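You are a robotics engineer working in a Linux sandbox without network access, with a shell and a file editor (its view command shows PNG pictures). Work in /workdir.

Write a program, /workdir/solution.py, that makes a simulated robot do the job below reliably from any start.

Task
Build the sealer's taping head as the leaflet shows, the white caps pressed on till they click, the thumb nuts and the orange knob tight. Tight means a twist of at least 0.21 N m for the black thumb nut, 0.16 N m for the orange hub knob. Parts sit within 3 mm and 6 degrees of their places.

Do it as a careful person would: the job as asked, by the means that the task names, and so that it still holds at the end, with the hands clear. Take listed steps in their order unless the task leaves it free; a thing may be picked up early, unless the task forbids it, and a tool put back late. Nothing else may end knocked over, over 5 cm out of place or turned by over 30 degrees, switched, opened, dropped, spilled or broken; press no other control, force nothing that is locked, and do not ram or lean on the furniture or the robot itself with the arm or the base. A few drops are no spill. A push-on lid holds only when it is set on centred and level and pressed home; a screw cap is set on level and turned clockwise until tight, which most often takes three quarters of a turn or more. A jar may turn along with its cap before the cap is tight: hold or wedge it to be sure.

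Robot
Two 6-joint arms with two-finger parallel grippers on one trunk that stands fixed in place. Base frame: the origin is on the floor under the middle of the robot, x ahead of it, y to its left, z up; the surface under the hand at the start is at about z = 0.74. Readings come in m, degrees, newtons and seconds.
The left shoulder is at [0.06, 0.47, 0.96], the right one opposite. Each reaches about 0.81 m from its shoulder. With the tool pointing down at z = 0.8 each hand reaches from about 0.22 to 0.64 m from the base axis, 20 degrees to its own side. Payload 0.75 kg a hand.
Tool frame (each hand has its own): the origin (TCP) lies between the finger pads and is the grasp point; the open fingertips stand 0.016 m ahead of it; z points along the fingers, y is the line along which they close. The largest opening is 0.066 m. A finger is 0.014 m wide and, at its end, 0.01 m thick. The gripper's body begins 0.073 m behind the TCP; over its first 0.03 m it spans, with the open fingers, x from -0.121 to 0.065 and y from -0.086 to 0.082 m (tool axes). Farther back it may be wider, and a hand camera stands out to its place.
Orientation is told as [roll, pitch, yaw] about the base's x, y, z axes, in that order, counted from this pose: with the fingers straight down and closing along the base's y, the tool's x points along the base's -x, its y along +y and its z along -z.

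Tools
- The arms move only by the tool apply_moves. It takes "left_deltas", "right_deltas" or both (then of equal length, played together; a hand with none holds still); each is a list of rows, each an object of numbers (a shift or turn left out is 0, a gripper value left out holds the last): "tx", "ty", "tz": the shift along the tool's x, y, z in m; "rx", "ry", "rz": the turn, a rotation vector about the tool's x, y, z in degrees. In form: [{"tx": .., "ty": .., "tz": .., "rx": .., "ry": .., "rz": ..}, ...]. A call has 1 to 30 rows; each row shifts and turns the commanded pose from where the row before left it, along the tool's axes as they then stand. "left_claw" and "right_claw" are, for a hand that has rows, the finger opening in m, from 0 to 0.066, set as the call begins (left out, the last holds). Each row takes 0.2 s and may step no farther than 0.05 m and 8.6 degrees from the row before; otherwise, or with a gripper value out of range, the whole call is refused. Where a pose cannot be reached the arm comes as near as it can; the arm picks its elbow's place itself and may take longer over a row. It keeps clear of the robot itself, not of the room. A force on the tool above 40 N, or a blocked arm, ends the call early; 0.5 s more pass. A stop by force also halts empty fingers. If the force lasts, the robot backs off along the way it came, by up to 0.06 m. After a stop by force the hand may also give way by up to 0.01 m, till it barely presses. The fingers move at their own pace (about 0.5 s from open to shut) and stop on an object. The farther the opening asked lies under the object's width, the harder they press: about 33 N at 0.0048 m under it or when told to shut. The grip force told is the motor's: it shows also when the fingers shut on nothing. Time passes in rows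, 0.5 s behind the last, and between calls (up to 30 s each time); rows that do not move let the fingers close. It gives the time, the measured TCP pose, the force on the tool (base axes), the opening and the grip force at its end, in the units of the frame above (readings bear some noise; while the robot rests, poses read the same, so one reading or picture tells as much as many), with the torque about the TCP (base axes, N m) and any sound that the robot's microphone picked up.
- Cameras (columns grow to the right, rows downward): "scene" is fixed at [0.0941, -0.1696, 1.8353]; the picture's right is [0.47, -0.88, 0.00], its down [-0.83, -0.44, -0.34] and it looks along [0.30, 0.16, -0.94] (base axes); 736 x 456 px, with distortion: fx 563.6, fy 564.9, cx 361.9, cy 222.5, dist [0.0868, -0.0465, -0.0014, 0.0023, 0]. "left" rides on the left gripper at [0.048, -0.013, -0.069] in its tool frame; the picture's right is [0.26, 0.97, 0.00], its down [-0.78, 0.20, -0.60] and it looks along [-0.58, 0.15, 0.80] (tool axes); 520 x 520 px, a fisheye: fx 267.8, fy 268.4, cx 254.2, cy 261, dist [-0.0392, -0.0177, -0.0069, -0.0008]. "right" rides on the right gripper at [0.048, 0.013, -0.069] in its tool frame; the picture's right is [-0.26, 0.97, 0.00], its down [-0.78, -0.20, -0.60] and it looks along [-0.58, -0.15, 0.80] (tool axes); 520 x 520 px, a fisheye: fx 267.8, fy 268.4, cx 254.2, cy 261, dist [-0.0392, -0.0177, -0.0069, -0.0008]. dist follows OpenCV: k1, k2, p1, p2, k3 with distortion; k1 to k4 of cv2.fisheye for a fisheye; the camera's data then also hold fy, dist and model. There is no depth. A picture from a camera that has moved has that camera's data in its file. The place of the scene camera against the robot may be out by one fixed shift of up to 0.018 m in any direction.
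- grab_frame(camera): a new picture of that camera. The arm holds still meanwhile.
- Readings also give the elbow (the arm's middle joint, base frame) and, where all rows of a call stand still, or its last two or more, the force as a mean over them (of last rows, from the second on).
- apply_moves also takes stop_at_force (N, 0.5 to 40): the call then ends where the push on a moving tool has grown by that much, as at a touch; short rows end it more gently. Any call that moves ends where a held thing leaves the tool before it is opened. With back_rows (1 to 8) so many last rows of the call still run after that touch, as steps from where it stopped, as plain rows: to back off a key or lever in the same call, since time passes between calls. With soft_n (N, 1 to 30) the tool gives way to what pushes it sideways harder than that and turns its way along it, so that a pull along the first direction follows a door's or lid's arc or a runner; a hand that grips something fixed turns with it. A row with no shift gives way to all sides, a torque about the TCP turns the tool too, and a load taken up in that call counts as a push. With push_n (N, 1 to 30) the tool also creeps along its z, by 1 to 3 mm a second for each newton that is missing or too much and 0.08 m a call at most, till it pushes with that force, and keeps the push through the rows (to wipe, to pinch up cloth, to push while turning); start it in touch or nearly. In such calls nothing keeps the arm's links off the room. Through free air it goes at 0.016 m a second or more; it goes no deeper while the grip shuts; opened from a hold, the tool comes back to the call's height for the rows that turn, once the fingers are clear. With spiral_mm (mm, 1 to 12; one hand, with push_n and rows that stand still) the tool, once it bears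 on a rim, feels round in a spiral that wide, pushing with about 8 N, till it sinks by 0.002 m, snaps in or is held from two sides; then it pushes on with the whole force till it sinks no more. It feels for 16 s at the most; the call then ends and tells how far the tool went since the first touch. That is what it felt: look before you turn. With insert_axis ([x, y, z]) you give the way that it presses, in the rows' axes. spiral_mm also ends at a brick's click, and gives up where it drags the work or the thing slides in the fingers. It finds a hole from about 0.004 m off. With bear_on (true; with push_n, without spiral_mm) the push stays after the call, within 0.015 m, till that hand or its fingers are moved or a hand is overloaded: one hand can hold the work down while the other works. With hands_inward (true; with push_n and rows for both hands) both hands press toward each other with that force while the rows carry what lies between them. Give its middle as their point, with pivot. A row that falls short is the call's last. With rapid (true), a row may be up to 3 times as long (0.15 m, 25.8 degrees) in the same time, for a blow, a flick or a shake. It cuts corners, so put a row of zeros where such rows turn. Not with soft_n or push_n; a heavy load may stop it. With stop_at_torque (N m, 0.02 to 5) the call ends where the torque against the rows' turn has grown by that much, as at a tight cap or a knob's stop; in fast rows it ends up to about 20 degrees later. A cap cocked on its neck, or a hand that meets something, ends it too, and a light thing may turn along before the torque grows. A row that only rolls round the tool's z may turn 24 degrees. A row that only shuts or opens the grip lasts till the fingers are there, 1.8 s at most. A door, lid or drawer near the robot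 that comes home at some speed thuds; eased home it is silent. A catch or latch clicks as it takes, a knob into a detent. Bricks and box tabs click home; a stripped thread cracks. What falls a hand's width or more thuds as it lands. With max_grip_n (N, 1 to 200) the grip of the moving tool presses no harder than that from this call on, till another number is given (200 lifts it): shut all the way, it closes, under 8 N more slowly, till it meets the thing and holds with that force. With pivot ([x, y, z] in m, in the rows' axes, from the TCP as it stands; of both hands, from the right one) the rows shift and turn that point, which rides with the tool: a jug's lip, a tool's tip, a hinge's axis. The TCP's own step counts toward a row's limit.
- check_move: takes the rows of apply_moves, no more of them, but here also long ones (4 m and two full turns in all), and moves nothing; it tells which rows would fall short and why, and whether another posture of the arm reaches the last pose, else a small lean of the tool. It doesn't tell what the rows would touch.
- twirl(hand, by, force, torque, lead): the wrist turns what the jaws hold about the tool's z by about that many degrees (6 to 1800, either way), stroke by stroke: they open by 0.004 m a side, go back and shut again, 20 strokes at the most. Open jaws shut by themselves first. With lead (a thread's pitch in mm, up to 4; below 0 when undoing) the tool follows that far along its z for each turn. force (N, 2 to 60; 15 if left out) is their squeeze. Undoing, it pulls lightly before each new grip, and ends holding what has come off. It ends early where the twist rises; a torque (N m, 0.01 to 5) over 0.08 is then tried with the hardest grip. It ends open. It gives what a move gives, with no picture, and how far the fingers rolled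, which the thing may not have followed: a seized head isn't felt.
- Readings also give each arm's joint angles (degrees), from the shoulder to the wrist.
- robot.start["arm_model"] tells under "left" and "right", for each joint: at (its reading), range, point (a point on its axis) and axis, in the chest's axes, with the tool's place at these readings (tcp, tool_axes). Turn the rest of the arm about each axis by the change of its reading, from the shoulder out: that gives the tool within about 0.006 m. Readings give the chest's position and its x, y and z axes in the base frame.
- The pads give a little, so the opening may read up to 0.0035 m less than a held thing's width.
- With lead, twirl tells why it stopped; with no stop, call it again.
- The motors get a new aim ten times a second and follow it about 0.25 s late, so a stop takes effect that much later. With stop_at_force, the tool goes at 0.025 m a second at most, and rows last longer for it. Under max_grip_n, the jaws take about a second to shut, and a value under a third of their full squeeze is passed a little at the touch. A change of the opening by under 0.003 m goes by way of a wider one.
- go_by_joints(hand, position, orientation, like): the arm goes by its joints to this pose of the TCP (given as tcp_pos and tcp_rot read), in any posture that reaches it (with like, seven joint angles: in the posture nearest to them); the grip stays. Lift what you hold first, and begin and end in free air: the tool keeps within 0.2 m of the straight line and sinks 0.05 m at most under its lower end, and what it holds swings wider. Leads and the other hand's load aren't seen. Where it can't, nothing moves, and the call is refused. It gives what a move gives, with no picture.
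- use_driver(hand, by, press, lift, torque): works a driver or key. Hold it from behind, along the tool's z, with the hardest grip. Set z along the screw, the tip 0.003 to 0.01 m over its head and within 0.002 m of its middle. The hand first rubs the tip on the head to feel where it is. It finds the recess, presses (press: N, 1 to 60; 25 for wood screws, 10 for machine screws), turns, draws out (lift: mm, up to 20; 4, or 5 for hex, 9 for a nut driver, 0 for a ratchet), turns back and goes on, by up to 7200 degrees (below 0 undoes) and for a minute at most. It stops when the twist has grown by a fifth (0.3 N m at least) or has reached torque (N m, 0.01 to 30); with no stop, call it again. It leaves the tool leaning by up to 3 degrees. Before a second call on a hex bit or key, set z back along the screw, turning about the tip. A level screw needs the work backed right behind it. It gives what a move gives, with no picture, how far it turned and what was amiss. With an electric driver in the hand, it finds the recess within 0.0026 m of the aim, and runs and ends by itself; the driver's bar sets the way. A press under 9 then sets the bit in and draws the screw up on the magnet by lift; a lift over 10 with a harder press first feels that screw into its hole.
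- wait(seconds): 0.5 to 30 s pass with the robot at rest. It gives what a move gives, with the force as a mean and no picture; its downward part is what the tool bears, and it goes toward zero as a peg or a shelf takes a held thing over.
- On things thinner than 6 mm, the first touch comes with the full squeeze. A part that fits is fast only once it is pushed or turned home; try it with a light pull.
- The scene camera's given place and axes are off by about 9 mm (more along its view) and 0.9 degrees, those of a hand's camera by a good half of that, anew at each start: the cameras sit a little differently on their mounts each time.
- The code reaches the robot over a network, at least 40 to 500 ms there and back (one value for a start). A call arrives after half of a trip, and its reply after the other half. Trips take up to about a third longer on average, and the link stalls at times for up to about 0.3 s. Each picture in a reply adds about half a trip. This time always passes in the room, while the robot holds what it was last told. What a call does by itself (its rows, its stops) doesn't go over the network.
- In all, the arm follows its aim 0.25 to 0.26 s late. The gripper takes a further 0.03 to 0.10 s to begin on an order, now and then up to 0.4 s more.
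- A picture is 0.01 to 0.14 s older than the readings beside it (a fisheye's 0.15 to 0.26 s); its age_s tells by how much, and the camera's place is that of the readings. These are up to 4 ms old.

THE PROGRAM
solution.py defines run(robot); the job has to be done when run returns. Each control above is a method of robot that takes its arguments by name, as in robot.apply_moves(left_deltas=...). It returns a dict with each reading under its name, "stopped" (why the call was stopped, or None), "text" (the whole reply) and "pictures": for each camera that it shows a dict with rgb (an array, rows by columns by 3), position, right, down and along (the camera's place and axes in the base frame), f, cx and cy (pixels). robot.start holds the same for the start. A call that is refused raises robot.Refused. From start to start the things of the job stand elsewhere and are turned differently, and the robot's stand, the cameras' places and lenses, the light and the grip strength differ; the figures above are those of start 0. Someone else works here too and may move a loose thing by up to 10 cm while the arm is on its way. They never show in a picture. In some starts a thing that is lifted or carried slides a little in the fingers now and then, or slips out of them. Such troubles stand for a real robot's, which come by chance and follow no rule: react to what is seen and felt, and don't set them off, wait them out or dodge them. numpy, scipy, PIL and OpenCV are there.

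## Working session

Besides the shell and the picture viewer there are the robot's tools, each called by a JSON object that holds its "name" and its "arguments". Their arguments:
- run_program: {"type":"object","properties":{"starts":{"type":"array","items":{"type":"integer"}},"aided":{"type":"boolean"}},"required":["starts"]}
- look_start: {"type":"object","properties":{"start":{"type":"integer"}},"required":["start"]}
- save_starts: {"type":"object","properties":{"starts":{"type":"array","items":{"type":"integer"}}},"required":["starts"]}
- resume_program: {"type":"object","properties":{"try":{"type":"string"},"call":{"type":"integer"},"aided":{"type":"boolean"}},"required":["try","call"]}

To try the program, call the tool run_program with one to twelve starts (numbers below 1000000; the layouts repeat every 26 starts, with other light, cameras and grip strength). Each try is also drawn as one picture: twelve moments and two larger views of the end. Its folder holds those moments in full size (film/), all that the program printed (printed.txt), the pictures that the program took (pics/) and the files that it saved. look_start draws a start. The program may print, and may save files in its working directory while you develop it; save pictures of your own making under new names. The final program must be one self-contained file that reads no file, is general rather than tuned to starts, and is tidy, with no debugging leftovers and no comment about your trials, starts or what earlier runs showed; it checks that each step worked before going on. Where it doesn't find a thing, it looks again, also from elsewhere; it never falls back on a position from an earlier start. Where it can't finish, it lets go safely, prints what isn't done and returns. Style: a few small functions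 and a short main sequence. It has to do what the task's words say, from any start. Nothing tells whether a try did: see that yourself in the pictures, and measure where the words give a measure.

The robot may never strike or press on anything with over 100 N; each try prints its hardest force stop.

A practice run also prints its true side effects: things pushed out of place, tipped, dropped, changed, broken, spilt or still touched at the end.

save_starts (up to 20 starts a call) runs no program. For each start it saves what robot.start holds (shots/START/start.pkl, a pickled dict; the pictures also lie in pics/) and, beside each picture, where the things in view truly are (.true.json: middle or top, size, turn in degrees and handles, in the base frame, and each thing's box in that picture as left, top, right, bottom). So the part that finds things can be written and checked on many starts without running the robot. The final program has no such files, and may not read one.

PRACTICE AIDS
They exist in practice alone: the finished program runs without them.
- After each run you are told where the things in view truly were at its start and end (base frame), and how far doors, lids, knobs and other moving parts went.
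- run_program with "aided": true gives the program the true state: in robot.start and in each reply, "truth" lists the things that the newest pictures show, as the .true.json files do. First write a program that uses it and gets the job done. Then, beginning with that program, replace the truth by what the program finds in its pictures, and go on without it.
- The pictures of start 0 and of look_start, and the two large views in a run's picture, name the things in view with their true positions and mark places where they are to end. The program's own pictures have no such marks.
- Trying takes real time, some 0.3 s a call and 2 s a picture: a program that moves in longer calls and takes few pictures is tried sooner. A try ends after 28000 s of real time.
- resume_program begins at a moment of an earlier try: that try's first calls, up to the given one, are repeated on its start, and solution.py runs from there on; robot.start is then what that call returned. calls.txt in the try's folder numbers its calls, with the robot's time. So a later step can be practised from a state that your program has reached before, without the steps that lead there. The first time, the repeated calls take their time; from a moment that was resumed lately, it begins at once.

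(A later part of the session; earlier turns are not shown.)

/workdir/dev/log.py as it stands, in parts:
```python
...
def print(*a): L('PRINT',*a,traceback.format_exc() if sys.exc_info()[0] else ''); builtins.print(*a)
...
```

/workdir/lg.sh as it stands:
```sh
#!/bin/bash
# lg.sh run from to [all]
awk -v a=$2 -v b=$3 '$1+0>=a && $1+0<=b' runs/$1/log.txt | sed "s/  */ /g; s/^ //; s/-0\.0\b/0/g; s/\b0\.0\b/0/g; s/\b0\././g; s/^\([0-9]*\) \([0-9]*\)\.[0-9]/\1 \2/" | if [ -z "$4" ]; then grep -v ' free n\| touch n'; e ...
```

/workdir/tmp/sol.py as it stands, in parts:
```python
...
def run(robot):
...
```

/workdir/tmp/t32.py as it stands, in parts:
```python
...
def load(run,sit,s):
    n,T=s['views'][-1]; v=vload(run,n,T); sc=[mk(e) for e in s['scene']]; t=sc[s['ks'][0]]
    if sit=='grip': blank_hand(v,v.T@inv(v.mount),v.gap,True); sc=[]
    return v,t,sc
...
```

```bash
cd /workdir; W=150 ./lg.sh 025_start129 717 982 | grep -E "stroke|TIGHT|MISH|fit nut|stopped" | awk '{printf "%s | ", $0} END{print ""}' | sed 's/ stroke//g; s/\(\.[0-9][0-9]\)[0-9]*/\1/g' | cut -c1-4500
```

```text
717 1911 fit nut v717 moved [.7 .3 7.0][-.2 1.0 0] sup .53/103 at [519.3 33.4 834.9]  | 717 1911 TIGHTEN | 726 1932 n4 None -> .01 | 730 1946 n8 26 -> .11 | 734 1958 n8 26 -> .14 | 738 1971 n8 26 -> .15 | 742 1983 n8 26 -> .1 | 747 1998 n8 26 -> .14 | 751 2010 n8 26 -> .1 | 755 2023 n8 26 -> .13 | 759 2035 n8 26 -> .09 | 763 2049 n8 26 -> .12 | 767 2061 n8 26 -> .16 | 774 2075 n4 200 -> 0 | 781 2094 n8 26 -> .14 | 786 2108 n8 26 -> .09 | 790 2122 n8 26 -> .14 | 794 2135 n8 26 -> .1 | 800 2154 n8 26 -> .1 | 804 2167 n8 26 -> .16 | 808 2176 n4 200 -> .08 | 812 2189 n8 26 -> .11 | 816 2202 n8 26 -> .13 | 820 2216 n8 26 -> .28 | 826 2228 n4 200 -> .12 | 832 2239 n4 200 -> .09 | 836 2252 n8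 26 -> .19 | 841 2262 n4 200 -> .11 | 845 2271 n4 200 -> .13 | 849 2279 n4 200 -> .1 | 853 2294 n8 26 -> .16 | 857 2303 n4 200 -> .16 | 862 2313 n4 200 -> .14 | 869 2327 n4 200 -> .13 | 875 2339 n4 200 -> .14 | 882 2353 n4 200 -> .16 | 886 2362 n4 200 -> .13 | 890 2371 n4 200 -> .14 | 894 2379 n4 200 -> .14 | 898 2388 n4 200 -> .16 | 902 2397 n4 200 -> .13 | 906 2405 n4 200 -> .15 | 911 2416 n4 200 -> .14 | 916 2426 n4 200 -> .16 | 920 2435 n4 200 -> .16 | 927 2449 n4 200 -> .15 | 934 2463 n4 200 -> .15 | 938 2471 n4 200 -> .14 | 942 2480 n4 200 -> .13 | 946 2488 n4 200 -> .16 | 950 2497 n4 200 -> .18 | 954 2506 n4 200 -> .14 | 958 2514 n4 200 -> .12 | 962 2523 n4 200 -> .17 | 966 2532 n4 200 -> .11 | 971 2542 n4 200 -> .13 | 975 2551 n4 200 -> .14 | 979 2560 n4 200 -> .15 | 982 2567 fit nut v982 moved [.3 .4 .2][-.2 .8 0] sup .50/104 at [519.0 33.7 828.0]  | 
```

```bash
cd /workdir; W=170 ./lg.sh 025_start129 717 735 all | cut -c1-170; echo; W=170 ./lg.sh 025_start129 886 906 all; tail -5 runs/025_start129/printed.txt
```

```text
717 1911 cam v717 moved [.7 -.3 -.4][.15 .14 -.00] sup .46/380 .60/145
717 1911 fit nut v717 moved [.7 .3 7.0][-.2 1.0 0] sup .53/103 at [519.3 33.4 834.9] 
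717 1911 ON nut
717 1911 TIGHTEN
717 1911 REACH_FOR
718 1917 l free n16 to [512.3 36.1 882.1] miss [-.9 -1.2 2.2][-.1 -.2 0] F[-15.9 18.4 -1.1] T[-.16 -.16 -.08]
719 1917 cam v719 moved [.3 -.8 -.8][.08 -.00 .10] sup .39/183 .88/54
720 1920 l free n2 to [515.0 32.9 866.1] miss [-.3 -1.5 1.1][-.1 -.1 -.3] F[-14.6 15.4 -.2] T[.19 .19 .07]
721 1922 l touch n3 to [514.8 32.2 854.6] miss [.2 0 -.7][-.2 -.2 0] F[1.6 -3.0 4.3] T[.12 .20 .06]
722 1924 l touch n3 to [515.0 32.9 842.1] miss [.2 -.5 1.4][-.1 -.1 -.1] F[-.9 -.4 4.1] T[.14 .18 .12]
723 1926 l touch n3 to [515.4 35.6 842.1] miss [1.1 -.4 -1.3][.2 -.3 .2] F[13.4 -13.3 -2.6] T[.19 .13 .01]
725 1930 l free n4 to [515.0 32.9 842.1] miss [-1.3 2.4 -4.0][.4 .3 0] F[-15.2 18.2 0] T[-.26 -.10 -.09]
726 1932 l free n1 to [515.0 32.9 842.1] miss [-.5 .7 -1.7][.3 .1 .3] F[-15.6 17.6 -.4] T[-.23 -.09 -.09]
726 1932 stroke n4 None -> .01
727 1934 call left_claw=0 max_grip_n=26 gap 27.1 grip 20.2 F[-1.7 1.2 1.7] T[.08 -.05 .05] 
728 1940 l touch n7 to [518.5 37.3 842.1] miss [-.2 -.6 -2.1][.5 -.2 -.2] F[-16.5 9.6 -2.2] T[.03 -.24 .11]
730 1946 l free n8 to [515.0 32.9 842.1] miss [.6 1.0 .1][-.1 .1 0] F[-15.0 17.9 .4] T[-.24 -.09 -.10]
730 1946 stroke n8 26 -> .11
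731 1947 call left_claw=0 max_grip_n=26 gap 27.1 grip 20.0 F[-12.8 15.5 0] T[-.38 -.16 -.13] 
732 1952 l touch n7 to [518.5 37.3 842.1] miss [0 -2.1 0][-.1 -.3 -.1] F[-15.4 7.6 -.3] T[.00 -.26 .14]
734 1958 l free n8 to [515.0 32.9 842.1] miss [.2 .3 .8][.3 0 0] F[-14.9 18.3 .1] T[-.21 -.07 -.11]
734 1958 stroke n8 26 -> .14
735 1960 call left_claw=0 max_grip_n=26 gap 26.4 grip 20.2 F[4.8 -6.7 4.9] T[.21 .26 .07] 

886 2362 l free n4 to [515.0 32.9 842.1] miss [0 .6 -.5][-.3 -.1 -.6] F[-15.1 18.2 -.6] T[-.24 -.09 -.14]
886 2362 stroke n4 200 -> .13
887 2364 call left_claw=0 max_grip_n=200 gap 26.9 grip 20.0 F[-12.1 15.8 0] T[-.32 -.17 -.05] 
888 2366 l touch n3 to [515.4 35.6 842.1] miss [-1.2 -1.3 -.4][-.1 -.1 .8] F[12.6 -14.4 -1.7] T[.24 .08 .14]
890 2371 l free n4 to [515.0 32.9 842.1] miss [-.4 .1 -1.9][.2 0 -.3] F[-14.1 18.0 -.2] T[-.24 -.11 -.10]
890 2371 stroke n4 200 -> .14
891 2372 call left_claw=0 max_grip_n=200 gap 26.9 grip 20.5 F[-4.6 6.8 -1.4] T[.17 -.03 .03] 
892 2375 l touch n3 to [515.4 35.6 842.1] miss [-2.2 -.5 -1.2][-.1 0 .5] F[12.4 -14.6 -2.5] T[.27 .19 .14]
894 2379 l free n4 to [515.0 32.9 842.1] miss [-.1 -.7 -.9][.1 .3 0] F[-15.3 18.4 -.8] T[-.22 -.09 -.06]
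894 2379 stroke n4 200 -> .14
895 2381 call left_claw=0 max_grip_n=200 gap 26.8 grip 19.8 F[8.4 -11.3 5.0] T[.11 .22 .13] 
896 2383 l touch n3 to [515.4 35.6 842.1] miss [-.8 -1.7 -.9][.1 -.1 .7] F[14.3 -15.3 -4.1] T[.24 .11 .16]
898 2388 l free n4 to [515.0 32.9 842.1] miss [.6 1.0 -.5][-.2 0 -.1] F[-14.4 18.0 -.4] T[-.24 -.08 -.09]
898 2388 stroke n4 200 -> .16
899 2389 call left_claw=0 max_grip_n=200 gap 26.6 grip 20.1 F[-2.4 4.8 -.3] T[-.16 .03 .02] 
900 2392 l touch n3 to [515.4 35.6 842.1] miss [-.7 -1.7 -.2][-.1 -.4 .6] F[12.7 -13.8 -2.9] T[.29 .11 .13]
902 2397 l free n4 to [515.0 32.9 842.1] miss [-.4 0 .3][.3 -.2 .1] F[-15.6 17.8 -.7] T[-.22 -.07 -.11]
902 2397 stroke n4 200 -> .13
903 2398 call left_claw=0 max_grip_n=200 gap 26.8 grip 19.4 F[12.4 -16.5 7.4] T[.27 .21 .16] 
904 2400 l touch n3 to [515.4 35.6 842.1] miss [-.4 -1.7 .4][-.2 -.2 .7] F[13.4 -14.5 -1.8] T[.28 .11 .15]
906 2405 l free n4 to [515.0 32.9 842.1] miss [-.4 -.3 .4][-.1 .1 -.2] F[-14.4 17.7 -.5] T[-.20 -.08 -.11]
906 2405 stroke n4 200 -> .15
The taping head is built.
```

```bash
cd /workdir; cat > tw.sh <<'E'
#!/bin/bash
# tw.sh run... : twists of each tightening
for r in "$@"; do awk -v r=${r#*start} '/TIGHTEN/{s=""; g=""; h=""} /_claw=0.0 max_grip_n=200/{for(i=1;i<=NF;i++) if($i=="grip") g=$(i+1); h=substr($4,1,1)} /stroke n/{v=$NF; v=(v=="nan"?"nan":sprintf("%d",v*100)); if($5=="200") s=s" *"v; else if($5=="None") s=s" idle"v; else {s=s" "v; n=$4}} /DONE (nut|knob)/{print r,$4,h,"g"g,n,s}' runs/$r/log.txt; done
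E
chmod +x tw.sh; ./tw.sh 025_start129 025_start126 025_start128 024_start29 024_start32 024_start41 024_start51 019_start78 019_start88 019_start95 | cut -c1-260
```

```text
129 nut l g19.9 n8  idle1 11 14 15 10 14 10 13 9 12 16 *0 14 9 14 10 10 16 *8 11 13 28 *12 *9 19 *11 *13 *10 16 *16 *14 *13 *14 *16 *13 *14 *14 *16 *13 *15 *14 *16 *16 *15 *15 *14 *13 *16 *18 *14 *12 *17 *11 *13 *14 *15
129 nut r g20.5 n14  idle6 3 9 10 11 3 6 10 10 7 4 28 *37 *33 *32
129 nut r g20.8 n14  idle1 9 5 4 7 7 7 8 5 4 9 23 *21 *18 *21 *20 *17 *18 *23 *18 *22 *26
129 knob  g n4  idle-2 15 1 16 4 18 5 15 2 15 5 17 3 15 4 16 3 16 4 14 3 15 1 15 6 15 2 10 15 9 3 57 42 37 44
126 nut l g33.2 n14  idle0 5 3 4 6 10 1 3 4 6 9 38 *28 *27 *24 *26
126 nut r g32.9 n14  idle6 4 8 5 1 7 4 3 4 4 3 17 31 *51 *44 *44
126 nut l g32.8 n14  idle4 2 1 3 4 4 1 -1 6 4 3 32 *52 *43 *38
126 knob  g n4  idle0 9 16 6 12 15 3 6 11 9 19 3 11 9 7 17 3 10 8 13 18 5 14 17 3 10 16 28 21 23
128 nut l g33.1 n14  idle5 8 5 2 3 6 10 6 9 8 6 11 nan *46 *61 *48
128 nut r g33.1 n14  idle-1 3 6 4 11 7 9 6 9 6 6 28 *32 *28 *26
128 nut r g33.3 n14  idle1 8 12 6 7 5 4 3 7 5 6 25 *35 *40 *39
128 knob  g n4  idle4 12 10 12 10 13 8 10 13 11 13 8 8 11 7 14 11 10 14 14 26 34 37 34
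29 nut l g33.1 n9  idle2 19 *5 17 *2 25 *3 18 *5 14 21 *6 16 20 *2 19 *6 21 *2 23 *1 22 *6 47 *32 *36 *37
29 nut r g32.7 n14  idle-2 4 3 7 4 6 7 5 2 11 10 36 *41 *46 *43
29 nut r g32.8 n14  idle-4 5 6 5 8 8 8 6 12 *1 6 5 28 *41 *40 *39
29 knob  g n4  idle-3 12 7 -1 9 12 -1 8 13 5 13 5 9 11 11 12 2 14 3 10 16 2 12 5 14 3 10 13 2 47 61 61 64
32 nut l g33.2 n14  idle6 4 2 7 2 5 2 4 4 2 2 nan *27 *26 *30 *27 *28 *28 *30 *33 *33
32 nut r g32.9 n14  idle-3 13 *3 9 7 10 11 11 8 9 13 *6 8 nan *34 *36 *37
32 nut l g33.2 n11  idle4 11 9 9 13 11 11 7 7 7 6 5 7 9 6 33 *56 *52 *50
32 knob  g n4  idle12 21 14 21 19 23 17 12 9 14 19 15 12 14 16 11 16 15 17 15 15 27 11 16 18 26 18 14 16 17 12 104 35 40 32
41 nut r g30.2 n10  idle8 6 4 6 8 14 5 6 8 12 6 12 11 7 10 12 23 *38 *37 *39
41 nut r g30.3 n14  idle6 4 4 8 4 2 2 1 6 7 7 47 *32 *32 *28 *28 *27 *25
41 nut r g29.4 n14  idle4 4 2 8 4 1 2 4 2 2 3 32 *31 *34 *36
41 knob  g n4  idle2 8 11 13 10 12 8 11 11 13 8 11 8 6 6 14 nan 53 54 51
51 nut l g32.8 n8  idle4 7 15 12 15 14 10 15 14 15 13 10 15 12 14 9 14 12 14 16 44 *32 *31 *36
51 nut r g33.1 n14  idle0 4 8 6 6 6 5 8 7 10 10 nan *37 *36 *34
51 nut r g32.9 n14  idle2 3 8 6 7 6 6 4 2 10 4 27 *27 *28 *31
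51 knob  g n4  idle0 17 7 11 18 5 18 2 13 16 2 14 12 16 2 16 3 13 12 18 3 11 19 6 18 4 14 12 57 49 56 56
78 nut l g33.1 n14  idle0 6 6 5 4 5 6 5 3 12 3 34 *66 *51 *57
78 nut r g33.7 n14  idle0 6 5 3 5 7 4 6 7 7 4 28 *31 *42 *40
78 nut l g33.1 n14  idle5 3 0 3 1 1 2 2 1 2 1 47 *40 *37 *36
78 knob  g n4  idle-6 11 0 16 8 2 9 2 9 1 12 4 -2 13 0 18 0 16 7 1 13 1 12 4 -1 13 2 9 -1 13 1 8 9 0 13 3 55 65 48 46
88 nut l g23.9 n14  idle3 9 13 8 9 nan *6 10 8 10 8 9 10 47 *50 *48 *51
88 nut r g24.0 n14  idle2 0 6 3 11 8 6 9 8 5 5 37 *28 *36 *32
88 nut l g24.0 n10  idle4 14 9 15 18 12 10 12 15 14 11 16 10 14 8 14 55 *45 *46 *45
95 nut l g32.5 n14  idle2 4 6 5 6 4 -1 4 6 4 5 nan *26 *27 *27
95 nut r g32.5 n14  idle2 10 7 12 7 7 0 9 10 10 8 23 *36 *37 *39
95 nut r g33.4 n14  idle2 5 4 2 5 0 4 3 0 4 3 28 *46 *45 *49
95 knob  g n4  idle2 12 12 9 13 16 15 17 2 9 19 4 15 12 11 11 13 14 12 6 11 35 67 56 57
```

```bash
cd /workdir; ls dev; python3 -c "
import json; d=json.load(open('shots/115/pics/000_right.true.json')); print(json.dumps(d)[:700])"; cat dev/exp1.py | head -30; sed -n '1107,1109p' runs/025_start129/calls.txt | cut -c1-200; W=150 ./lg.sh 025_start129 1085 1108 all | cut -c1-150 | head -20
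```

```text
exp1.py
exp2.py
log.py
play1.py
probe1.py
survey1.py
try1.py
try2.py
try3.py
try4.py
{"time_s": 0.0, "things": [{"name": "black swing arm", "centre": [0.284, 0.113, 0.773], "size": [0.135, 0.022, 0.066], "yaw": 66.0, "tilt": 0, "foot_top_z": [0.74, 0.806], "box": [409, 44, 500, 127]}, {"name": "red rubber roller", "centre": [0.404, -0.624, 0.765], "size": [0.048, 0.048, 0.05], "yaw": -88.0, "tilt": 0, "foot_top_z": [0.74, 0.79], "box": [30, 212, 61, 250]}, {"name": "blue swing arm", "centre": [0.461, 0.127, 0.773], "size": [0.105, 0.022, 0.066], "yaw": -75.0, "tilt": 0, "foot_top_z": [0.74, 0.806], "box": [435, 153, 499, 212]}, {"name": "black rubber roller", "centre": [0.62, -0.594, 0.765], "size": [0.048, 0.048, 0.05], "yaw": 167.0, "tilt": 0, "foot_top_z": [0.74, 0.79]}, 
def run(robot):
    bench,_=load_state('/workdir/runs/019_start93/state0203.pkl',robot); P=builtins.print
    seat=bench.stages[1][2]; move=next_move(bench,seat,[]); approach(bench,move); pick(move); arm=move.arm
    wrap(None,'sinks',lambda arm,seat,*a:(Dev.calls,on_seat(seat,arm)),lambda r,s,arm,seat,*a:P('   sinks',r,Dev.calls-s[0],f1(s[1]),f1(on_seat(seat,arm)),FT(arm)))
    offset=inv(seat.T)@move.target
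    for off in [(0,0),(1.3,0),(-1.3,0),(0,1.5),(0,-1.5),(1,1.5),(-1.3,-1.3),(0,0)]:
        above=aim_at(bench,arm,seat,offset)
        if above is None: P(off,'blocked')
        else: P(off,slip_on(arm,seat,pose(seat.T[:3,:2]@off)@above,0),'yaw %.1f'%yaw_of(seat.T))
        arm.rise(25)
1107 2939.9 s apply_moves
1108 2940.3 s grab_frame
1109 2945.8 s apply_moves
1085 2883 r free n14 to [517.7 -234.2 842.0] miss [.8 .5 3.3][.1 -.3 0] F[9.2 4.7 -4.2] T[.00 -.12 .00]
1086 2885 r free n1 to [517.7 -234.2 844.5] miss [.5 .3 .9][.1 -.3 0] F[14.5 8.4 -2.7] T[-.02 .00 .03]
1086 2885 stroke n14 26 -> .04
1087 2886 call right_claw=0 max_grip_n=26 gap 26.5 grip 20.3 F[6.0 4.3 -2.5] T[.11 -.14 -.04] 
1088 2893 r touch n13 to [517.7 -234.2 842.0] miss [.4 -.9 2.5][0 -.1 1.4] F[-8.8 -5.6 3.4] T[-.01 .10 .29]
1090 2902 r free n14 to [517.7 -234.2 842.0] miss [.3 .1 -1.1][.2 -.2 .1] F[-10.1 -4.7 0] T[.16 -.25 -.02]
1090 2902 stroke n14 26 -> .29
1091 2904 call right_claw=0 max_grip_n=200 gap 26.8 grip 19.4 F[-12.1 -7.8 .3] T[.26 -.38 -.04] 
1092 2906 r touch n3 to [517.7 -234.2 842.0] miss [.4 -1.3 -1.0][-.2 0 1.6] F[-8.4 -5.6 .3] T[.15 -.05 .37]
1094 2911 r free n4 to [517.7 -234.2 842.0] miss [-.3 .2 -1.1][-.2 0 .1] F[-5.1 -2.7 .4] T[.15 -.20 .00]
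1094 2911 stroke n4 200 -> .37
1095 2912 call right_claw=0 max_grip_n=200 gap 27.0 grip 19.9 F[4.3 2.1 3.0] T[-.20 .28 -.02] 
1096 2915 r touch n3 to [517.7 -234.2 842.0] miss [-.9 -1.8 -.2][-.3 .2 1.5] F[7.8 2.5 -5.2] T[.24 -.16 .33]
1098 2919 r free n4 to [517.7 -234.2 842.0] miss [-1.2 -.9 1.1][-.2 .1 .2] F[3.8 .7 -3.5] T[-.02 .11 -.01]
1099 2921 r free n1 to [517.7 -234.2 843.1] miss [-.6 -.3 1.1][-.2 .1 .2] F[-8.7 -4.5 .8] T[.03 -.13 .04]
1099 2921 stroke n4 200 -> .33
1100 2923 call right_claw=0 max_grip_n=200 gap 27.1 grip 20.5 F[-5.0 -3.6 -.2] T[.02 -.03 .07] 
1101 2925 r touch n3 to [517.7 -234.2 842.0] miss [.6 -1.0 1.6][-.1 .1 1.3] F[-2.9 -3.3 4.6] T[.04 .03 .32]
1103 2930 r free n4 to [517.7 -234.2 842.0] miss [-2.0 -.7 -2.0][-.2 .4 -.2] F[-8.7 -4.3 1.1] T[.04 .04 -.08]
1104 2932 r free n1 to [517.7 -234.2 840.0] miss [-1.1 .7 .6][.2 .3 .1] F[-11.5 -5.4 1.2] T[-.09 .04 .01]
```

```bash
cd /workdir; ls; ls src dev runs | head -100; wc -l src/*.py solution.py
```

```text
build.py
dev
ex1.py
ex2.py
ex3.py
ex4.py
lg.sh
lib0.py
ov.sh
pics
runs
shots
so.sh
solution.py
src
start0
tmp
tw.sh
dev:
exp1.py
exp2.py
log.py
play1.py
probe1.py
survey1.py
try1.py
try2.py
try3.py
try4.py

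runs:
002_start1
004_start0
005_start15
005_start2
006_start0
006_start1
006_start10
006_start11
006_start2
006_start3
006_start4
006_start5
006_start6
006_start7
006_start8
006_start9
007_start0
007_start2
007_start6
008_start0
008_start2
008_start27
009_start13
009_start14
009_start16
009_start17
009_start18
009_start19
009_start20
009_start21
009_start22
009_start24
009_start5
009_start6
010_start0
010_start1
011_start0
011_start2
012_start0
012_start1
012_start11
012_start14
012_start16
012_start2
012_start4
012_start9
013_start0
013_start3
014_start2
015_start13
015_start14
015_start16
015_start17
015_start2
015_start22
015_start5
015_start6
016_start13
016_start14
016_start16
016_start17
016_start2
016_start22
016_start5
016_start6
017_start52
017_start55
017_start57
017_start58
017_start59
017_start61
017_start64
017_start66
017_start69
017_start72
017_start74
017_start76
018_start10
018_start15
018_start23
018_start25
018_start8
019_start78
019_start88
019_start93
019_start95
020_start93
   193 src/a_base.py
    60 src/b_parts.py
   234 src/c_view.py
    60 src/d_hand.py
   103 src/e_kinematics.py
   222 src/f_find.py
   364 src/g_plan.py
   270 src/h_arm.py
   206 src/i_bench.py
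   312 src/j_skills.py
   159 src/k_main.py
  2289 solution.py
  4472 total
```

```bash
cd /workdir; cat src/a_base.py src/b_parts.py src/c_view.py
```

```text
"""Builds the sealer's taping head. Lengths are in mm and angles in degrees throughout."""
from collections import namedtuple
from contextlib import suppress
from itertools import islice, product

import cv2
import numpy as np
from numpy.linalg import inv
from scipy.optimize import least_squares
from scipy.spatial.transform import Rotation

cv2.setNumThreads(1)


class Mishap(Exception):
    """A step went wrong and has to be done over."""


class Unfinished(Exception):
    """The job cannot be carried on."""


# ---------------------------------------------------------------- poses

def pose(xyz=(0, 0, 0), rot=np.eye(3)):
    T = np.eye(4)
    T[:3, :3], T[:3, 3] = rot, xyz
    return T


def turn(axes, degrees):
    return Rotation.from_euler(axes, degrees, degrees=True).as_matrix()


def spin(vector):
    return Rotation.from_rotvec(vector, degrees=True).as_matrix()


def spin_of(rot):
    return Rotation.from_matrix(rot).as_rotvec(degrees=True)


def put(T, points):
    return np.asarray(points) @ T[:3, :3].T + T[:3, 3]


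def length(v):
    return np.sqrt(np.square(v).sum(-1))


def unit(v):
    return v / np.maximum(length(v), 1e-9)[..., None]


def ramp(x, zero, one):
    return np.clip((x - zero) / (one - zero), 0, 1)


def grid(*ranges):
    return np.stack(np.meshgrid(*ranges, indexing='ij'), -1).astype(np.float32)


# ---------------------------------------------------------------- shapes

# An upright prism: the rectangle of half sizes hx, hy around (x, y), grown by the radius r.
Solid = namedtuple('Solid', 'colour r z0 z1 x y hx hy yaw', defaults=(0, 0, 0, 0, 0))
FLUSH = ('hole', 'bush', 'core')
CORNERS = np.array([(1, 1), (-1, 1), (-1, -1), (1, -1), (1, 1)])


def outline(solid, step):
    """Points round a prism's cross-section and their outward normals, in the prism's own axes."""
    corners, points, normals = CORNERS * (solid.hx, solid.hy), [], []
    for k in range(4):
        n = int(round(np.pi / 2 * solid.r / step))
        angle = (k + (np.arange(n) + .5) / max(n, 1)) * np.pi / 2
        normals.append(np.c_[np.cos(angle), np.sin(angle)])
        points.append(corners[k] + solid.r * normals[-1])
        n = int(length(corners[k + 1] - corners[k]) / step)
        along = (np.arange(n)[:, None] + .5) / max(n, 1)
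        normals.append(np.tile(np.roll([(0, 1), (-1, 0), (0, -1), (1, 0)], -k, 0)[0], (n, 1)))
        points.append(corners[k] * (1 - along) + corners[k + 1] * along + solid.r * normals[-1])
    return np.vstack(points), np.vstack(normals)


def surface(solid, step=2):
    """Points all over a prism, in its own axes."""
    ring = outline(solid, min(step, solid.r))[0]
    face = grid(*(np.arange(-half, half, step) for half in (solid.hx + solid.r, solid.hy + solid.r))).reshape(-1, 2)
    face = face[length(np.maximum(abs(face) - (solid.hx, solid.hy), 0)) < solid.r]
    levels = np.linspace(solid.z0, solid.z1, int((solid.z1 - solid.z0) / step) + 2)
    return np.vstack([np.c_[points, np.full(len(points), z)]
                      for points, heights in ((ring, levels), (face, levels[[0, -1]])) for z in heights])


class Shape:
    """A rigid body made of prisms, with sample points on its rims and along its rounded sides."""

    def __init__(self, *solids):
        self.solids = solids
        self.frames = np.array([pose((s.x, s.y, 0), turn('z', s.yaw)) for s in solids])
        self.sizes = np.array([(s.r, s.z0, s.z1, s.hx, s.hy) for s in solids], float)
        self.flush = np.array([s.colour in FLUSH for s in solids])
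        self.colours = np.array([s.colour for s in solids])
        rims, sides = [], []
        for k, (s, frame) in enumerate(zip(solids, self.frames)):
            points, normals = outline(s, np.clip((s.r + max(s.hx, s.hy)) / 8, 1.2, 4))
            ones, rot = np.ones(len(points)), frame[:3, :3]
            for z, up in ((s.z1, 1), (s.z0, -1)):
                rims.append(np.c_[put(frame, np.c_[points, z * ones]), normals @ rot.T[:2], up * ones, k * ones])
            for sx, sy in {tuple(c * np.sign((s.hx, s.hy))) for c in CORNERS} if not self.flush[k] else ():
                sides += [(*put(frame, (sx * s.hx, sy * s.hy, z)), *sx * rot[:2, 0], *sy * rot[:2, 1], way, k)
                          for z in np.arange(s.z0 + 1.5, s.z1 - 1, 2) for way in (-1, 1)]
        self.rims, self.sides = np.vstack(rims), np.array(sides).reshape(-1, 9)
        low, high = self.rims[:, :3].min(0), self.rims[:, :3].max(0)
        self.centre, self.radius = (low + high) / 2, length(high - low) / 2
        self.skin = np.vstack([put(frame, surface(s)) for s, frame in zip(solids, self.frames) if s.colour not in FLUSH])
        for s in solids:
            if s.colour == 'hole' and s.r > 10:
                self.skin = self.skin[length(self.skin[:, :2]) > s.r]

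    def distance(self, points):
        """How far the points are from the body, below zero inside it."""
        least = np.inf
        for (r, z0, z1, hx, hy), frame in zip(self.sizes[~self.flush], self.frames[~self.flush]):
            local = put(inv(frame), points)
            across = abs(local[..., :2]) - (hx, hy)
            across = length(np.maximum(across, 0)) + np.minimum(across.max(-1), 0) - r
            along = np.maximum(z0 - local[..., 2], local[..., 2] - z1)
            outside = np.hypot(np.maximum(across, 0), np.maximum(along, 0))
            least = np.minimum(least, outside + np.minimum(np.maximum(across, along), 0))
        return least

    def probes(self, rot):
        """For the body turned by rot: low points just inside its parts of the main colour, and points beside it."""
        points, side, up, owner = np.split(self.rims, (3, 6, 7), 1)
        owner = owner[:, 0].astype(int)
        main, depth = self.colours[owner] == self.colours[0], np.diff(self.sizes[owner, 1:3]) * up * (0, 0, 1)
        inside, outside = (np.vstack([(points + step * side - d)[main] for d in (unit(depth), depth / 3)]) for step in (-2, 5))
        outside = np.vstack([outside, (points - 3 * side + 6 * unit(depth))[main]])
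        beside = abs(np.vstack([side[main], side[main], unit(depth)[main]]) @ rot[2]) < .75
        inside, outside = inside @ rot.T, outside[beside & (self.distance(outside) > 3)] @ rot.T
        if self.colours[0] == 'steel':
            inside = inside[inside[:, 2] > inside[:, 2].max() - 4]
            outside = outside[(outside[:, 2] > outside[:, 2].max() - 4) | (rot[2, 2] < .9)]
        top = (points @ rot[2]).min() + 66
        return [np.random.default_rng(0).permutation(a[a[:, 2] < top])[:80] for a in (inside, outside)]

    def edges(self, eye):
        """The edge points that face the eye: place, outward normal, prism, and whether it is an outline."""
        points, side, up, owner = np.split(self.rims, (3, 6, 7), 1)
        owner, sight = owner[:, 0].astype(int), eye - points
        face, flank = sight[:, 2] * up[:, 0] > 0, ((sight * side).sum(1) > 0) & ~self.flush[owner]
        normals = unit(np.cross(sight, np.cross((0, 0, 1), side)))
        normals *= np.sign((normals * np.where(face[:, None], side, up * (0, 0, 1))).sum(1))[:, None]
        rims = [a[face | flank] for a in (points, normals, owner, face != flank)]
        centres, first, second, way, owner = np.split(self.sides, (3, 5, 7, 8), 1)
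        owner, sight = owner[:, 0].astype(int), eye[:2] - centres[:, :2]
        radius = self.sizes[owner, 0]
        angle = np.arctan2(sight[:, 1], sight[:, 0]) + way[:, 0] * np.arccos(np.minimum(radius / length(sight), 1))
        normals = np.c_[np.cos(angle), np.sin(angle), 0 * angle]
        keep = (radius < length(sight)) & ((normals[:, :2] * first).sum(1) >= 0) & ((normals[:, :2] * second).sum(1) >= 0)
        sides = [a[keep] for a in (centres + radius[:, None] * normals, normals, owner, keep)]
        return [np.concatenate(pair) for pair in zip(rims, sides)]

    def hides(self, eye, points, owner=-1):
        """Which of the points lie behind or inside the body, seen from the eye."""
        r, z0, z1, hx, hy = self.sizes.T[..., None]
        start = np.einsum('kji,kj->ki', self.frames[:, :3, :3], eye - self.frames[:, :3, 3])[:, None]
        way = (points - eye) @ self.frames[:, :3, :3]
        slab = (np.array([z0 + .3, z1 - .3]) - start[..., 2]) / (way[..., 2] + 1e-9)
        enter, leave = np.maximum(slab.min(0), 0), np.minimum(slab.max(0), 1)
        half, start, way = np.stack([hx, hy], -1), start[..., :2], way[..., :2]
        scaled = way / (half + r[..., None]) ** 2
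        nearest = np.clip(-(start * scaled).sum(-1) / ((way * scaled).sum(-1) + 1e-9), enter, leave)
        inside = length(np.maximum(abs(start + nearest[..., None] * way) - half, 0)) < r - .3
        other = np.arange(len(r))[:, None] != owner
        return ((enter < leave) & inside & other)[~self.flush].any(0)


class Thing:
    """A body of one of the known kinds at a pose in the base frame."""

    def __init__(self, kind, T):
        self.kind, self.T, self.loose, self.support, self.level = kind, T, kind not in FURNITURE, 0, False

    @property
    def shape(self):
        return SHAPES[self.kind]

    @property
    def centre(self):
        return put(self.T, self.shape.centre)


# ---------------------------------------------------------------- the parts, each with z = 0 at its foot

TABLE = 740
POSTS = [(38, 134), (38, -134), (-39, 12)]
AXLES = [(37, 58), (27, 0), (33, -58)]
PIVOTS = [(-15, 100), (-15, -100)]
MAST = (135, -30)
AXLE_AT, BLACK_PIN_AT, BLUE_PIN_AT, LINK_HOLE_AT = 85, -32, 34.5, 103


def roller(colour, radius, height, bore, *more):
    return Shape(Solid(colour, radius, 0, height), Solid('hole', bore, 0, height), *more)


def rubber_roller(colour):
    return Shape(Solid(colour, 24, 1.2, 48.8), Solid('bush', 10.4, 0, 50), Solid('hole', 5.6, 0, 50))


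def swing_arm(colour, pin):
    tail = min(pin, 0)
    return Shape(Solid(colour, 8.9, 0, 5.8, (AXLE_AT + tail) / 2, 0, (AXLE_AT - tail) / 2),
                 Solid(colour, 10.9, 0, 55.8), Solid('hole', 5.8, 0, 55.8),
                 Solid('steel', 4.9, 6, 57.6, AXLE_AT), Solid('steel', 2.7, 58, 65.6, AXLE_AT),
                 Solid('steel', 5.8, 6, 13.8, pin), Solid('steel', 2.9, 14, 28.5, pin))


SHAPES = {
    'plate': Shape(
        Solid('yellow', 8, 12.3, 15.8, 0, 0, 47, 142), Solid('grey', 1, 0, 11.8, 0, 0, 49, 179),
        Solid('grey', 8, 12, 15.8, 102, -30, 46, 14), Solid('steel', 3.8, 16, 91.5, *MAST),
        *(Solid('steel', 3.8, 16, 87.7, *at) for at in POSTS),
        *(Solid('steel', 3.9, 16, 71.6, *at) for at in AXLES),
        *(Solid('steel', 4.9, 16, 71.7, *at) for at in PIVOTS),
        *(Solid('steel', 2.4, 16, 25.4, x, side * y) for x, y in ((-28, 74.5), (-43.5, 99.5)) for side in (1, -1)),
        *(Solid('steel', 2, 16, 20.2, 3, side * 160.5, 6, 13.5) for side in (1, -1))),
    'board': Shape(Solid('wood', .5, 0, 9.5, 0, 0, 164, 99),
                   *(Solid('wood', 2.6, 9.5, 27.5, x, y) for x in (0, 66, 132) for y in (-66, 0, 66) if x or y > 0)),
    'leaflet': Shape(Solid('white', .5, 0, 1, 0, 0, 149.5, 209.5)),
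    'rack': Shape(*(Solid('white', 1, 0, 15.3, x, 0, 6, 84) for x in (65, -65)), Solid('white', .5, 0, 4, 0, 0, 60, 11.3)),
    'cover': Shape(
        Solid('yellow', 8, 0, 3.8, 0, 0, 47, 142), Solid('ruddy', 6, 4, 16, 10), Solid('ruddy', 10.9, 16, 33.6, 10),
        Solid('bush', 1, 3.5, 3.9, -27, -79, 12, 33), *(Solid('hole', 4.6, 0, 3.8, *at) for at in POSTS)),
    'roll': Shape(Solid('brown', 57.9, 0, 48), Solid('core', 40.5, 0, 48), Solid('hole', 37.6, 0, 48)),
    'hub': Shape(Solid('black', 44.9, 0, 3.6), Solid('black', 10.9, 3.6, 65.4), Solid('hole', 4.4, 0, 65.4),
                 *(Solid('black', 2, 3.6, 45.2, *turn('z', a)[:2, 0] * 22, 13, 0, a) for a in (90, 210, 330))),
    'black arm': swing_arm('black', BLACK_PIN_AT),
    'blue arm': swing_arm('blue', BLUE_PIN_AT),
    'link': Shape(Solid('grey', 8.9, 0, 8.8, 0, 0, LINK_HOLE_AT),
                  *(Solid('hole', 4.2, 0, 8.8, side * LINK_HOLE_AT) for side in (1, -1))),
    'red roller': rubber_roller('red'),
    'black roller': rubber_roller('black'),
    'brass roller': roller('brass', 13.8, 53.3, 4.7),
    'white roller': roller('white', 11.9, 53.6, 4.6),
    'knob': Shape(Solid('orange', 17, 7, 19), Solid('orange', 9.4, 0, 7), Solid('hole', 4.3, 0, 19),
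                  *(Solid('orange', 6, 7, 18.2, *turn('z', a)[:2, 0] * 13.4) for a in range(0, 360, 60))),
    'nut': Shape(Solid('black', 13.6, 6.5, 15.7), Solid('black', 8.9, 0, 6.5), Solid('hole', 4.2, 0, 15.7)),
    'cap': Shape(Solid('white', 8.9, 0, 12.1), Solid('hole', 3.6, 0, 8)),
    'tube': roller('steel', 7.9, 59.6, 4.4)}


# ---------------------------------------------------------------- pictures

TABLE_RGB = np.array([96., 116., 100.])


def colour_tables():
    """For each named colour, how well each of 64**3 white-balanced RGB values fits it."""
    rgb = np.indices((64, 64, 64)).reshape(3, -1).T.astype(np.float32) * 4 + 2
    hue, saturation, value = cv2.cvtColor(rgb[None], cv2.COLOR_RGB2HSV)[0].T
    light = rgb.mean(1) + 5
    warmth, greenness = (rgb[:, 0] - rgb[:, 2]) / light, (rgb[:, 1] - rgb[:, ::2].mean(1)) / light
    dark, neutral = ramp(light, 62, 48), ramp(greenness, .12, .08)

    def near(middle, half):
        return ramp(abs((hue - middle + 180) % 360 - 180), half + 5, half)

    tables = {
        'green': ramp(abs(warmth + .02), .16, .1) * (1 - neutral) * (1 - dark),
        'yellow': near(52, 9) * ramp(saturation, .5, .65) * ramp(value, 70, 110),
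        'brass': near(50, 16) * ramp(saturation, .4, .52) * ramp(value, 25, 40),
        'red': near(3, 10) * ramp(saturation, .45, .6) * ramp(value, 40, 60),
        'orange': near(21, 6) * ramp(saturation, .58, .7) * ramp(value, 80, 120),
        'blue': near(222, 15) * ramp(saturation, .2, .35) * ramp(value, 30, 45),
        'wood': near(31, 8) * ramp(saturation, .25, .33) * ramp(saturation, .68, .58) * ramp(value, 60, 85),
        'brown': np.maximum(ramp(warmth, .05, .14) * ramp(light, 150, 125), dark) * ramp(abs(warmth - .2), .45, .35),
        'black': np.maximum(ramp(light, 100, 80) * neutral, dark) * ramp(abs(warmth) * light, 24, 14),
        'white': ramp(light, 70, 110) * ramp(abs(warmth), .42, .3) * neutral,
        'grey': ramp(light, 55, 75) * ramp(abs(warmth), .35, .22) * neutral,
        'steel': 1 + 0 * value, 'hole': 1 + 0 * value}
    tables.update(bush=tables['white'], core=tables['wood'], ruddy=np.maximum(tables['red'], tables['orange']))
    shaded = {'black': np.maximum(ramp(light, 90, 70) * ramp(warmth, .05, .2), ramp(light, 130, 110) * neutral),
              'white': ramp(light, 40, 55) * neutral * ramp(abs(warmth), .5, .35), 'brown': .6}
    return tables, {name: np.maximum(table, .8 * shaded.get(name, 0)) for name, table in tables.items()}


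# The second set also allows for shadow, for light cast by the yellow plates and for the tape's gloss.
COLOURS, LENIENT = colour_tables()


def white_balance(rgb, usual_gain, tolerance, last_gain):
    """The gains that give the green table its true colour; the last ones if hardly any of it is in view.

    The table is told by its greenness, and by a warmth that the usual gains bring within the tolerance."""
    pixels = rgb[::2, ::2].reshape(-1, 3)
    red, green, blue = np.log(np.maximum(pixels, 1) * usual_gain).T
    table = (pixels[:, 1] > 45) & (2 * green - red - blue > .17) & (abs(red - blue + .04) < tolerance)
    return TABLE_RGB / np.median(pixels[table], 0) if table.mean() > .02 else last_gain


class View:
    """A white-balanced picture of a hand's fisheye camera and the camera's pose T."""

    def __init__(self, picture, usual_gain, last_gain):
        self.lens = [np.array(v, np.float32) for v in (
            (picture['f'], picture['fy']), (picture['cx'], picture['cy']), picture['dist'])]
        self.T = pose(1000 * np.array(picture['position']), np.array([picture[k] for k in ('right', 'down', 'along')]).T)
        self.T[:3, :3] = spin(spin_of(self.T[:3, :3]))
        rgb = np.ascontiguousarray(picture['rgb'])
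        self.gain = white_balance(rgb, usual_gain, .16, last_gain)
        self.rgb = cv2.GaussianBlur(rgb * self.gain.astype(np.float32), (0, 0), .6)
        self.code = np.minimum(self.rgb / 4, 63).astype(np.int32) @ np.array((4096, 64, 1), np.int32)
        self.lit = np.zeros(rgb.shape[:2], np.uint8)
        self.lit[5:-5, 5:-5] = cv2.circle(self.lit.copy(), tuple(map(int, self.lens[1])), 270, 1, -1)[5:-5, 5:-5]
        self.clear = self.lit

    @property
    def eye(self):
        return self.T[:3, 3]

    def pixels(self, points):
        focus, centre, k = self.lens
        local = ((points - self.eye) @ self.T[:3, :3]).astype(np.float32)
        radius = np.hypot(local[..., 0], local[..., 1]) + 1e-6
        angle = np.minimum(np.arctan2(radius, local[..., 2]), 1.4)
        a2 = angle * angle
        scale = angle * (1 + a2 * (k[0] + a2 * (k[1] + a2 * (k[2] + a2 * k[3])))) / radius
        return local[..., :2] * scale[..., None] * focus + centre

    def at(self, image, pixels):
        index = np.clip(np.rint(pixels), 0, np.array(image.shape[1::-1]) - 1).astype(np.int32)
        return image[index[..., 1], index[..., 0]]

    def blank(self, bodies, margin):
        """Leaves the convex hulls of these sets of points, and nothing else, out of all measurements."""
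        self.clear = self.lit.copy()
        for points in bodies:
            hull = cv2.convexHull(np.rint(self.pixels(points)).astype(np.int32))
            cv2.fillConvexPoly(self.clear, hull, 0)
            cv2.polylines(self.clear, [hull], True, 0, 2 * margin)


# Edge points of a model, and for each the picture's edges across it: their offsets in pixels and strengths.
Trace = namedtuple('Trace', 'points normals scale offsets strengths')


def visible_edges(view, thing, scene):
    """The thing's edge points that no other thing of the scene and no finger hides; from close by, one to a pixel or two."""
    eye = put(inv(thing.T), view.eye)
    points, normals, owner, outer = thing.shape.edges(eye)
    seen = ~thing.shape.hides(eye, points, owner)
    points, normals = put(thing.T, points), normals @ thing.T[:3, :3].T
    seen &= view.at(view.clear, view.pixels(points)) > 0
    sight = thing.centre - view.eye
    if length(sight) < 140:
        first = np.unique(view.pixels(points) // 2.5 @ (1, 1000), return_index=True)[1]
        seen &= np.isin(np.arange(len(seen)), first)
    for other in scene:
        apart = other.centre - view.eye
        apart = length(apart - sight * np.clip(apart @ sight / (sight @ sight), 0, 1))
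        if other is not thing and apart < other.shape.radius + thing.shape.radius:
            back = inv(other.T)
            seen[seen] = ~other.shape.hides(put(back, view.eye), put(back, points[seen]))
    return points[seen], normals[seen], thing.shape.colours[owner[seen]], outer[seen]


def trace(view, points, normals, colours, outer, reach):
    """Looks for the edges of the right colour in the picture, up to reach pixels to both sides of each point."""
    if not len(points):
        return Trace(points, normals, np.ones(0), *np.zeros((2, 0, 2 * reach + 1)))
    pixels = view.pixels(points)
    along = unit(view.pixels(points + .3 * np.cross(unit(points - view.eye), normals)) - pixels)
    across = along[:, ::-1] * np.float32((1, -1))
    scale = ((view.pixels(points + .3 * normals) - pixels) * across).sum(1) / .3
    across *= np.sign(scale)[:, None]
    steps = np.arange(-reach - 4, reach + 3, dtype=np.float32)
    line = pixels[:, None] + steps[:, None] * across[:, None]
    one, two = (cv2.remap(view.rgb, line[:, 2:] + side * along[:, None], None, cv2.INTER_LINEAR) for side in (-.7, .7))
    change = (one + two)[:, 2:] - (one + two)[:, :-2]
    slope, skew = length(change) / 4, length(one - two)[:, 2:-2] / 1.4
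    before, peak, after = slope[:, :-2], slope[:, 1:-1], slope[:, 2:]
    offsets = steps[4:-2] + np.clip((after - before) / (2 * (2 * peak - before - after) + 1e-6), -.5, .5)
    grain = 2 + length(one[:, 2:-2]) / 70
    strengths = (peak >= before) * (peak > after) * peak ** 2 / (peak ** 2 + 2 * skew ** 2 + grain ** 2)
    code, (strict, member) = view.at(view.code, line), np.empty((2, *line.shape[:2]), np.float32)
    for colour in set(colours):
        own = colours == colour
        strict[own], member[own] = COLOURS[colour][code[own]], LENIENT[colour][code[own]]
    inside = np.maximum(member[:, 2:-4], .8 * member[:, :-6])
    plain, hole = np.isin(colours, ('steel', 'hole'))[:, None], (colours == 'hole')[:, None]
    strengths *= np.where(plain, .7, inside * np.where(outer[:, None], 1 - .7 * strict[:, 6:], .6 * member[:, 6:]))
    strengths *= (~hole | (change[:, 1:-1].sum(-1) > 0)) * view.at(view.clear, line[:, 4:-2])
    return Trace(points, normals, abs(scale), offsets, strengths)


def match(found, expected, blur):
    """For each point the edge that best fits the expected offset: how far it is from that, and its weight."""
    miss = found.offsets - expected[:, None]
    weight = found.strengths / (1 + (miss / blur) ** 2) ** 2
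    rows, best = np.arange(len(miss)), weight.argmax(1)
    return miss[rows, best], weight[rows, best]


def align(look, frame, spread, reach):
    """The rigid motion that brings a model onto its edges in the pictures.

    look(motion, reach) traces the moved model. The motion is about the given frame, whose three shifts and
    three turns are expected to stay within spread. Also gives the motion's six numbers and their information."""
    x, prior = np.zeros(6), np.diag(np.array(spread, float) ** -2)
    motion, information = np.eye(4), prior
    for span in [r for r in (40, 20, 10, 5) if r < reach * 1.4] + [3, 2]:
        found = look(motion, span)
        normals, arms = found.normals @ frame[:3, :3], put(inv(frame), found.points) - x[:3]
        slopes = np.c_[normals, np.radians(np.cross(arms, normals))] * found.scale[:, None]
        step = np.zeros(6)
        for blur in span * np.array((1, .7, .5, .5)):
            miss, weight = match(found, slopes @ step, blur)
            weighted = slopes.T * weight / (1 + blur ** 2 / 2)
            information = weighted @ slopes + prior
            step += np.linalg.solve(information, weighted @ miss - prior @ (x + step))
        x += step
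        motion = frame @ pose(x[:3], spin(x[3:])) @ inv(frame)
    return motion, x, information


def traced(things, views, scene, reach):
    traces = [trace(view, *visible_edges(view, thing, scene), reach) for view in views for thing in things]
    return Trace(*map(np.concatenate, zip(*traces)))


def fit_things(things, views, scene, spread, reach, frame=None):
    """Moves things, as one body, to where the pictures show them; about the first's centre unless a frame is given."""
    starts = [thing.T for thing in things]

    def look(motion, span):
        for thing, start in zip(things, starts):
            thing.T = motion @ start
        return traced(things, views, scene, span)

    motion = align(look, pose(things[0].centre) if frame is None else frame, spread, reach)[0]
    for thing, start in zip(things, starts):
        thing.T = motion @ start


def search_fit(things, views, scene, spread, frame, offsets, doubt=.93):
    """Fits things from where they are and from the most promising offsets (in the frame); keeps the best fit."""
    starts = [thing.T for thing in things]

    def shifted(offset):
        for thing, start in zip(things, starts):
            thing.T = frame @ offset @ inv(frame) @ start
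        return things

    fits = []
    for k, offset in enumerate([np.eye(4)] + sorted(offsets, key=lambda o: -support(shifted(o), views, scene, 5)[0])[:3]):
        fit_things(shifted(offset), views, scene, spread, 10, frame)
        fits.append((*support(things, views, scene), doubt if k else 1, [thing.T for thing in things]))
    score, _, _, best = max(fits, key=lambda fit: fit[0] * fit[1] ** .5 * fit[2])
    for thing, T in zip(things, best):
        thing.T = T
    return score


def fit_camera(view, things, scene, spread, reach):
    """Moves the camera to where the things, as the picture shows them, put it."""
    edges = [np.concatenate(part) for part in zip(*(visible_edges(view, thing, scene) for thing in things))]
    start = view.T

    def look(motion, span):
        view.T = inv(motion) @ start
        found = trace(view, *edges, span)
        return found._replace(points=put(motion, found.points), normals=found.normals @ motion[:3, :3].T)

    motion, _, information = align(look, pose(view.eye), spread, reach)
    view.T = inv(motion) @ start
    return information


def support(things, views, scene, reach=2):
    """How well the pictures bear out the things' edges (0 to 1), and how many edge points they show."""
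    found = traced(things, views, scene, reach)
    count = len(found.points)
    return match(found, np.zeros(count), reach)[1].sum() / (count + 5), count
```

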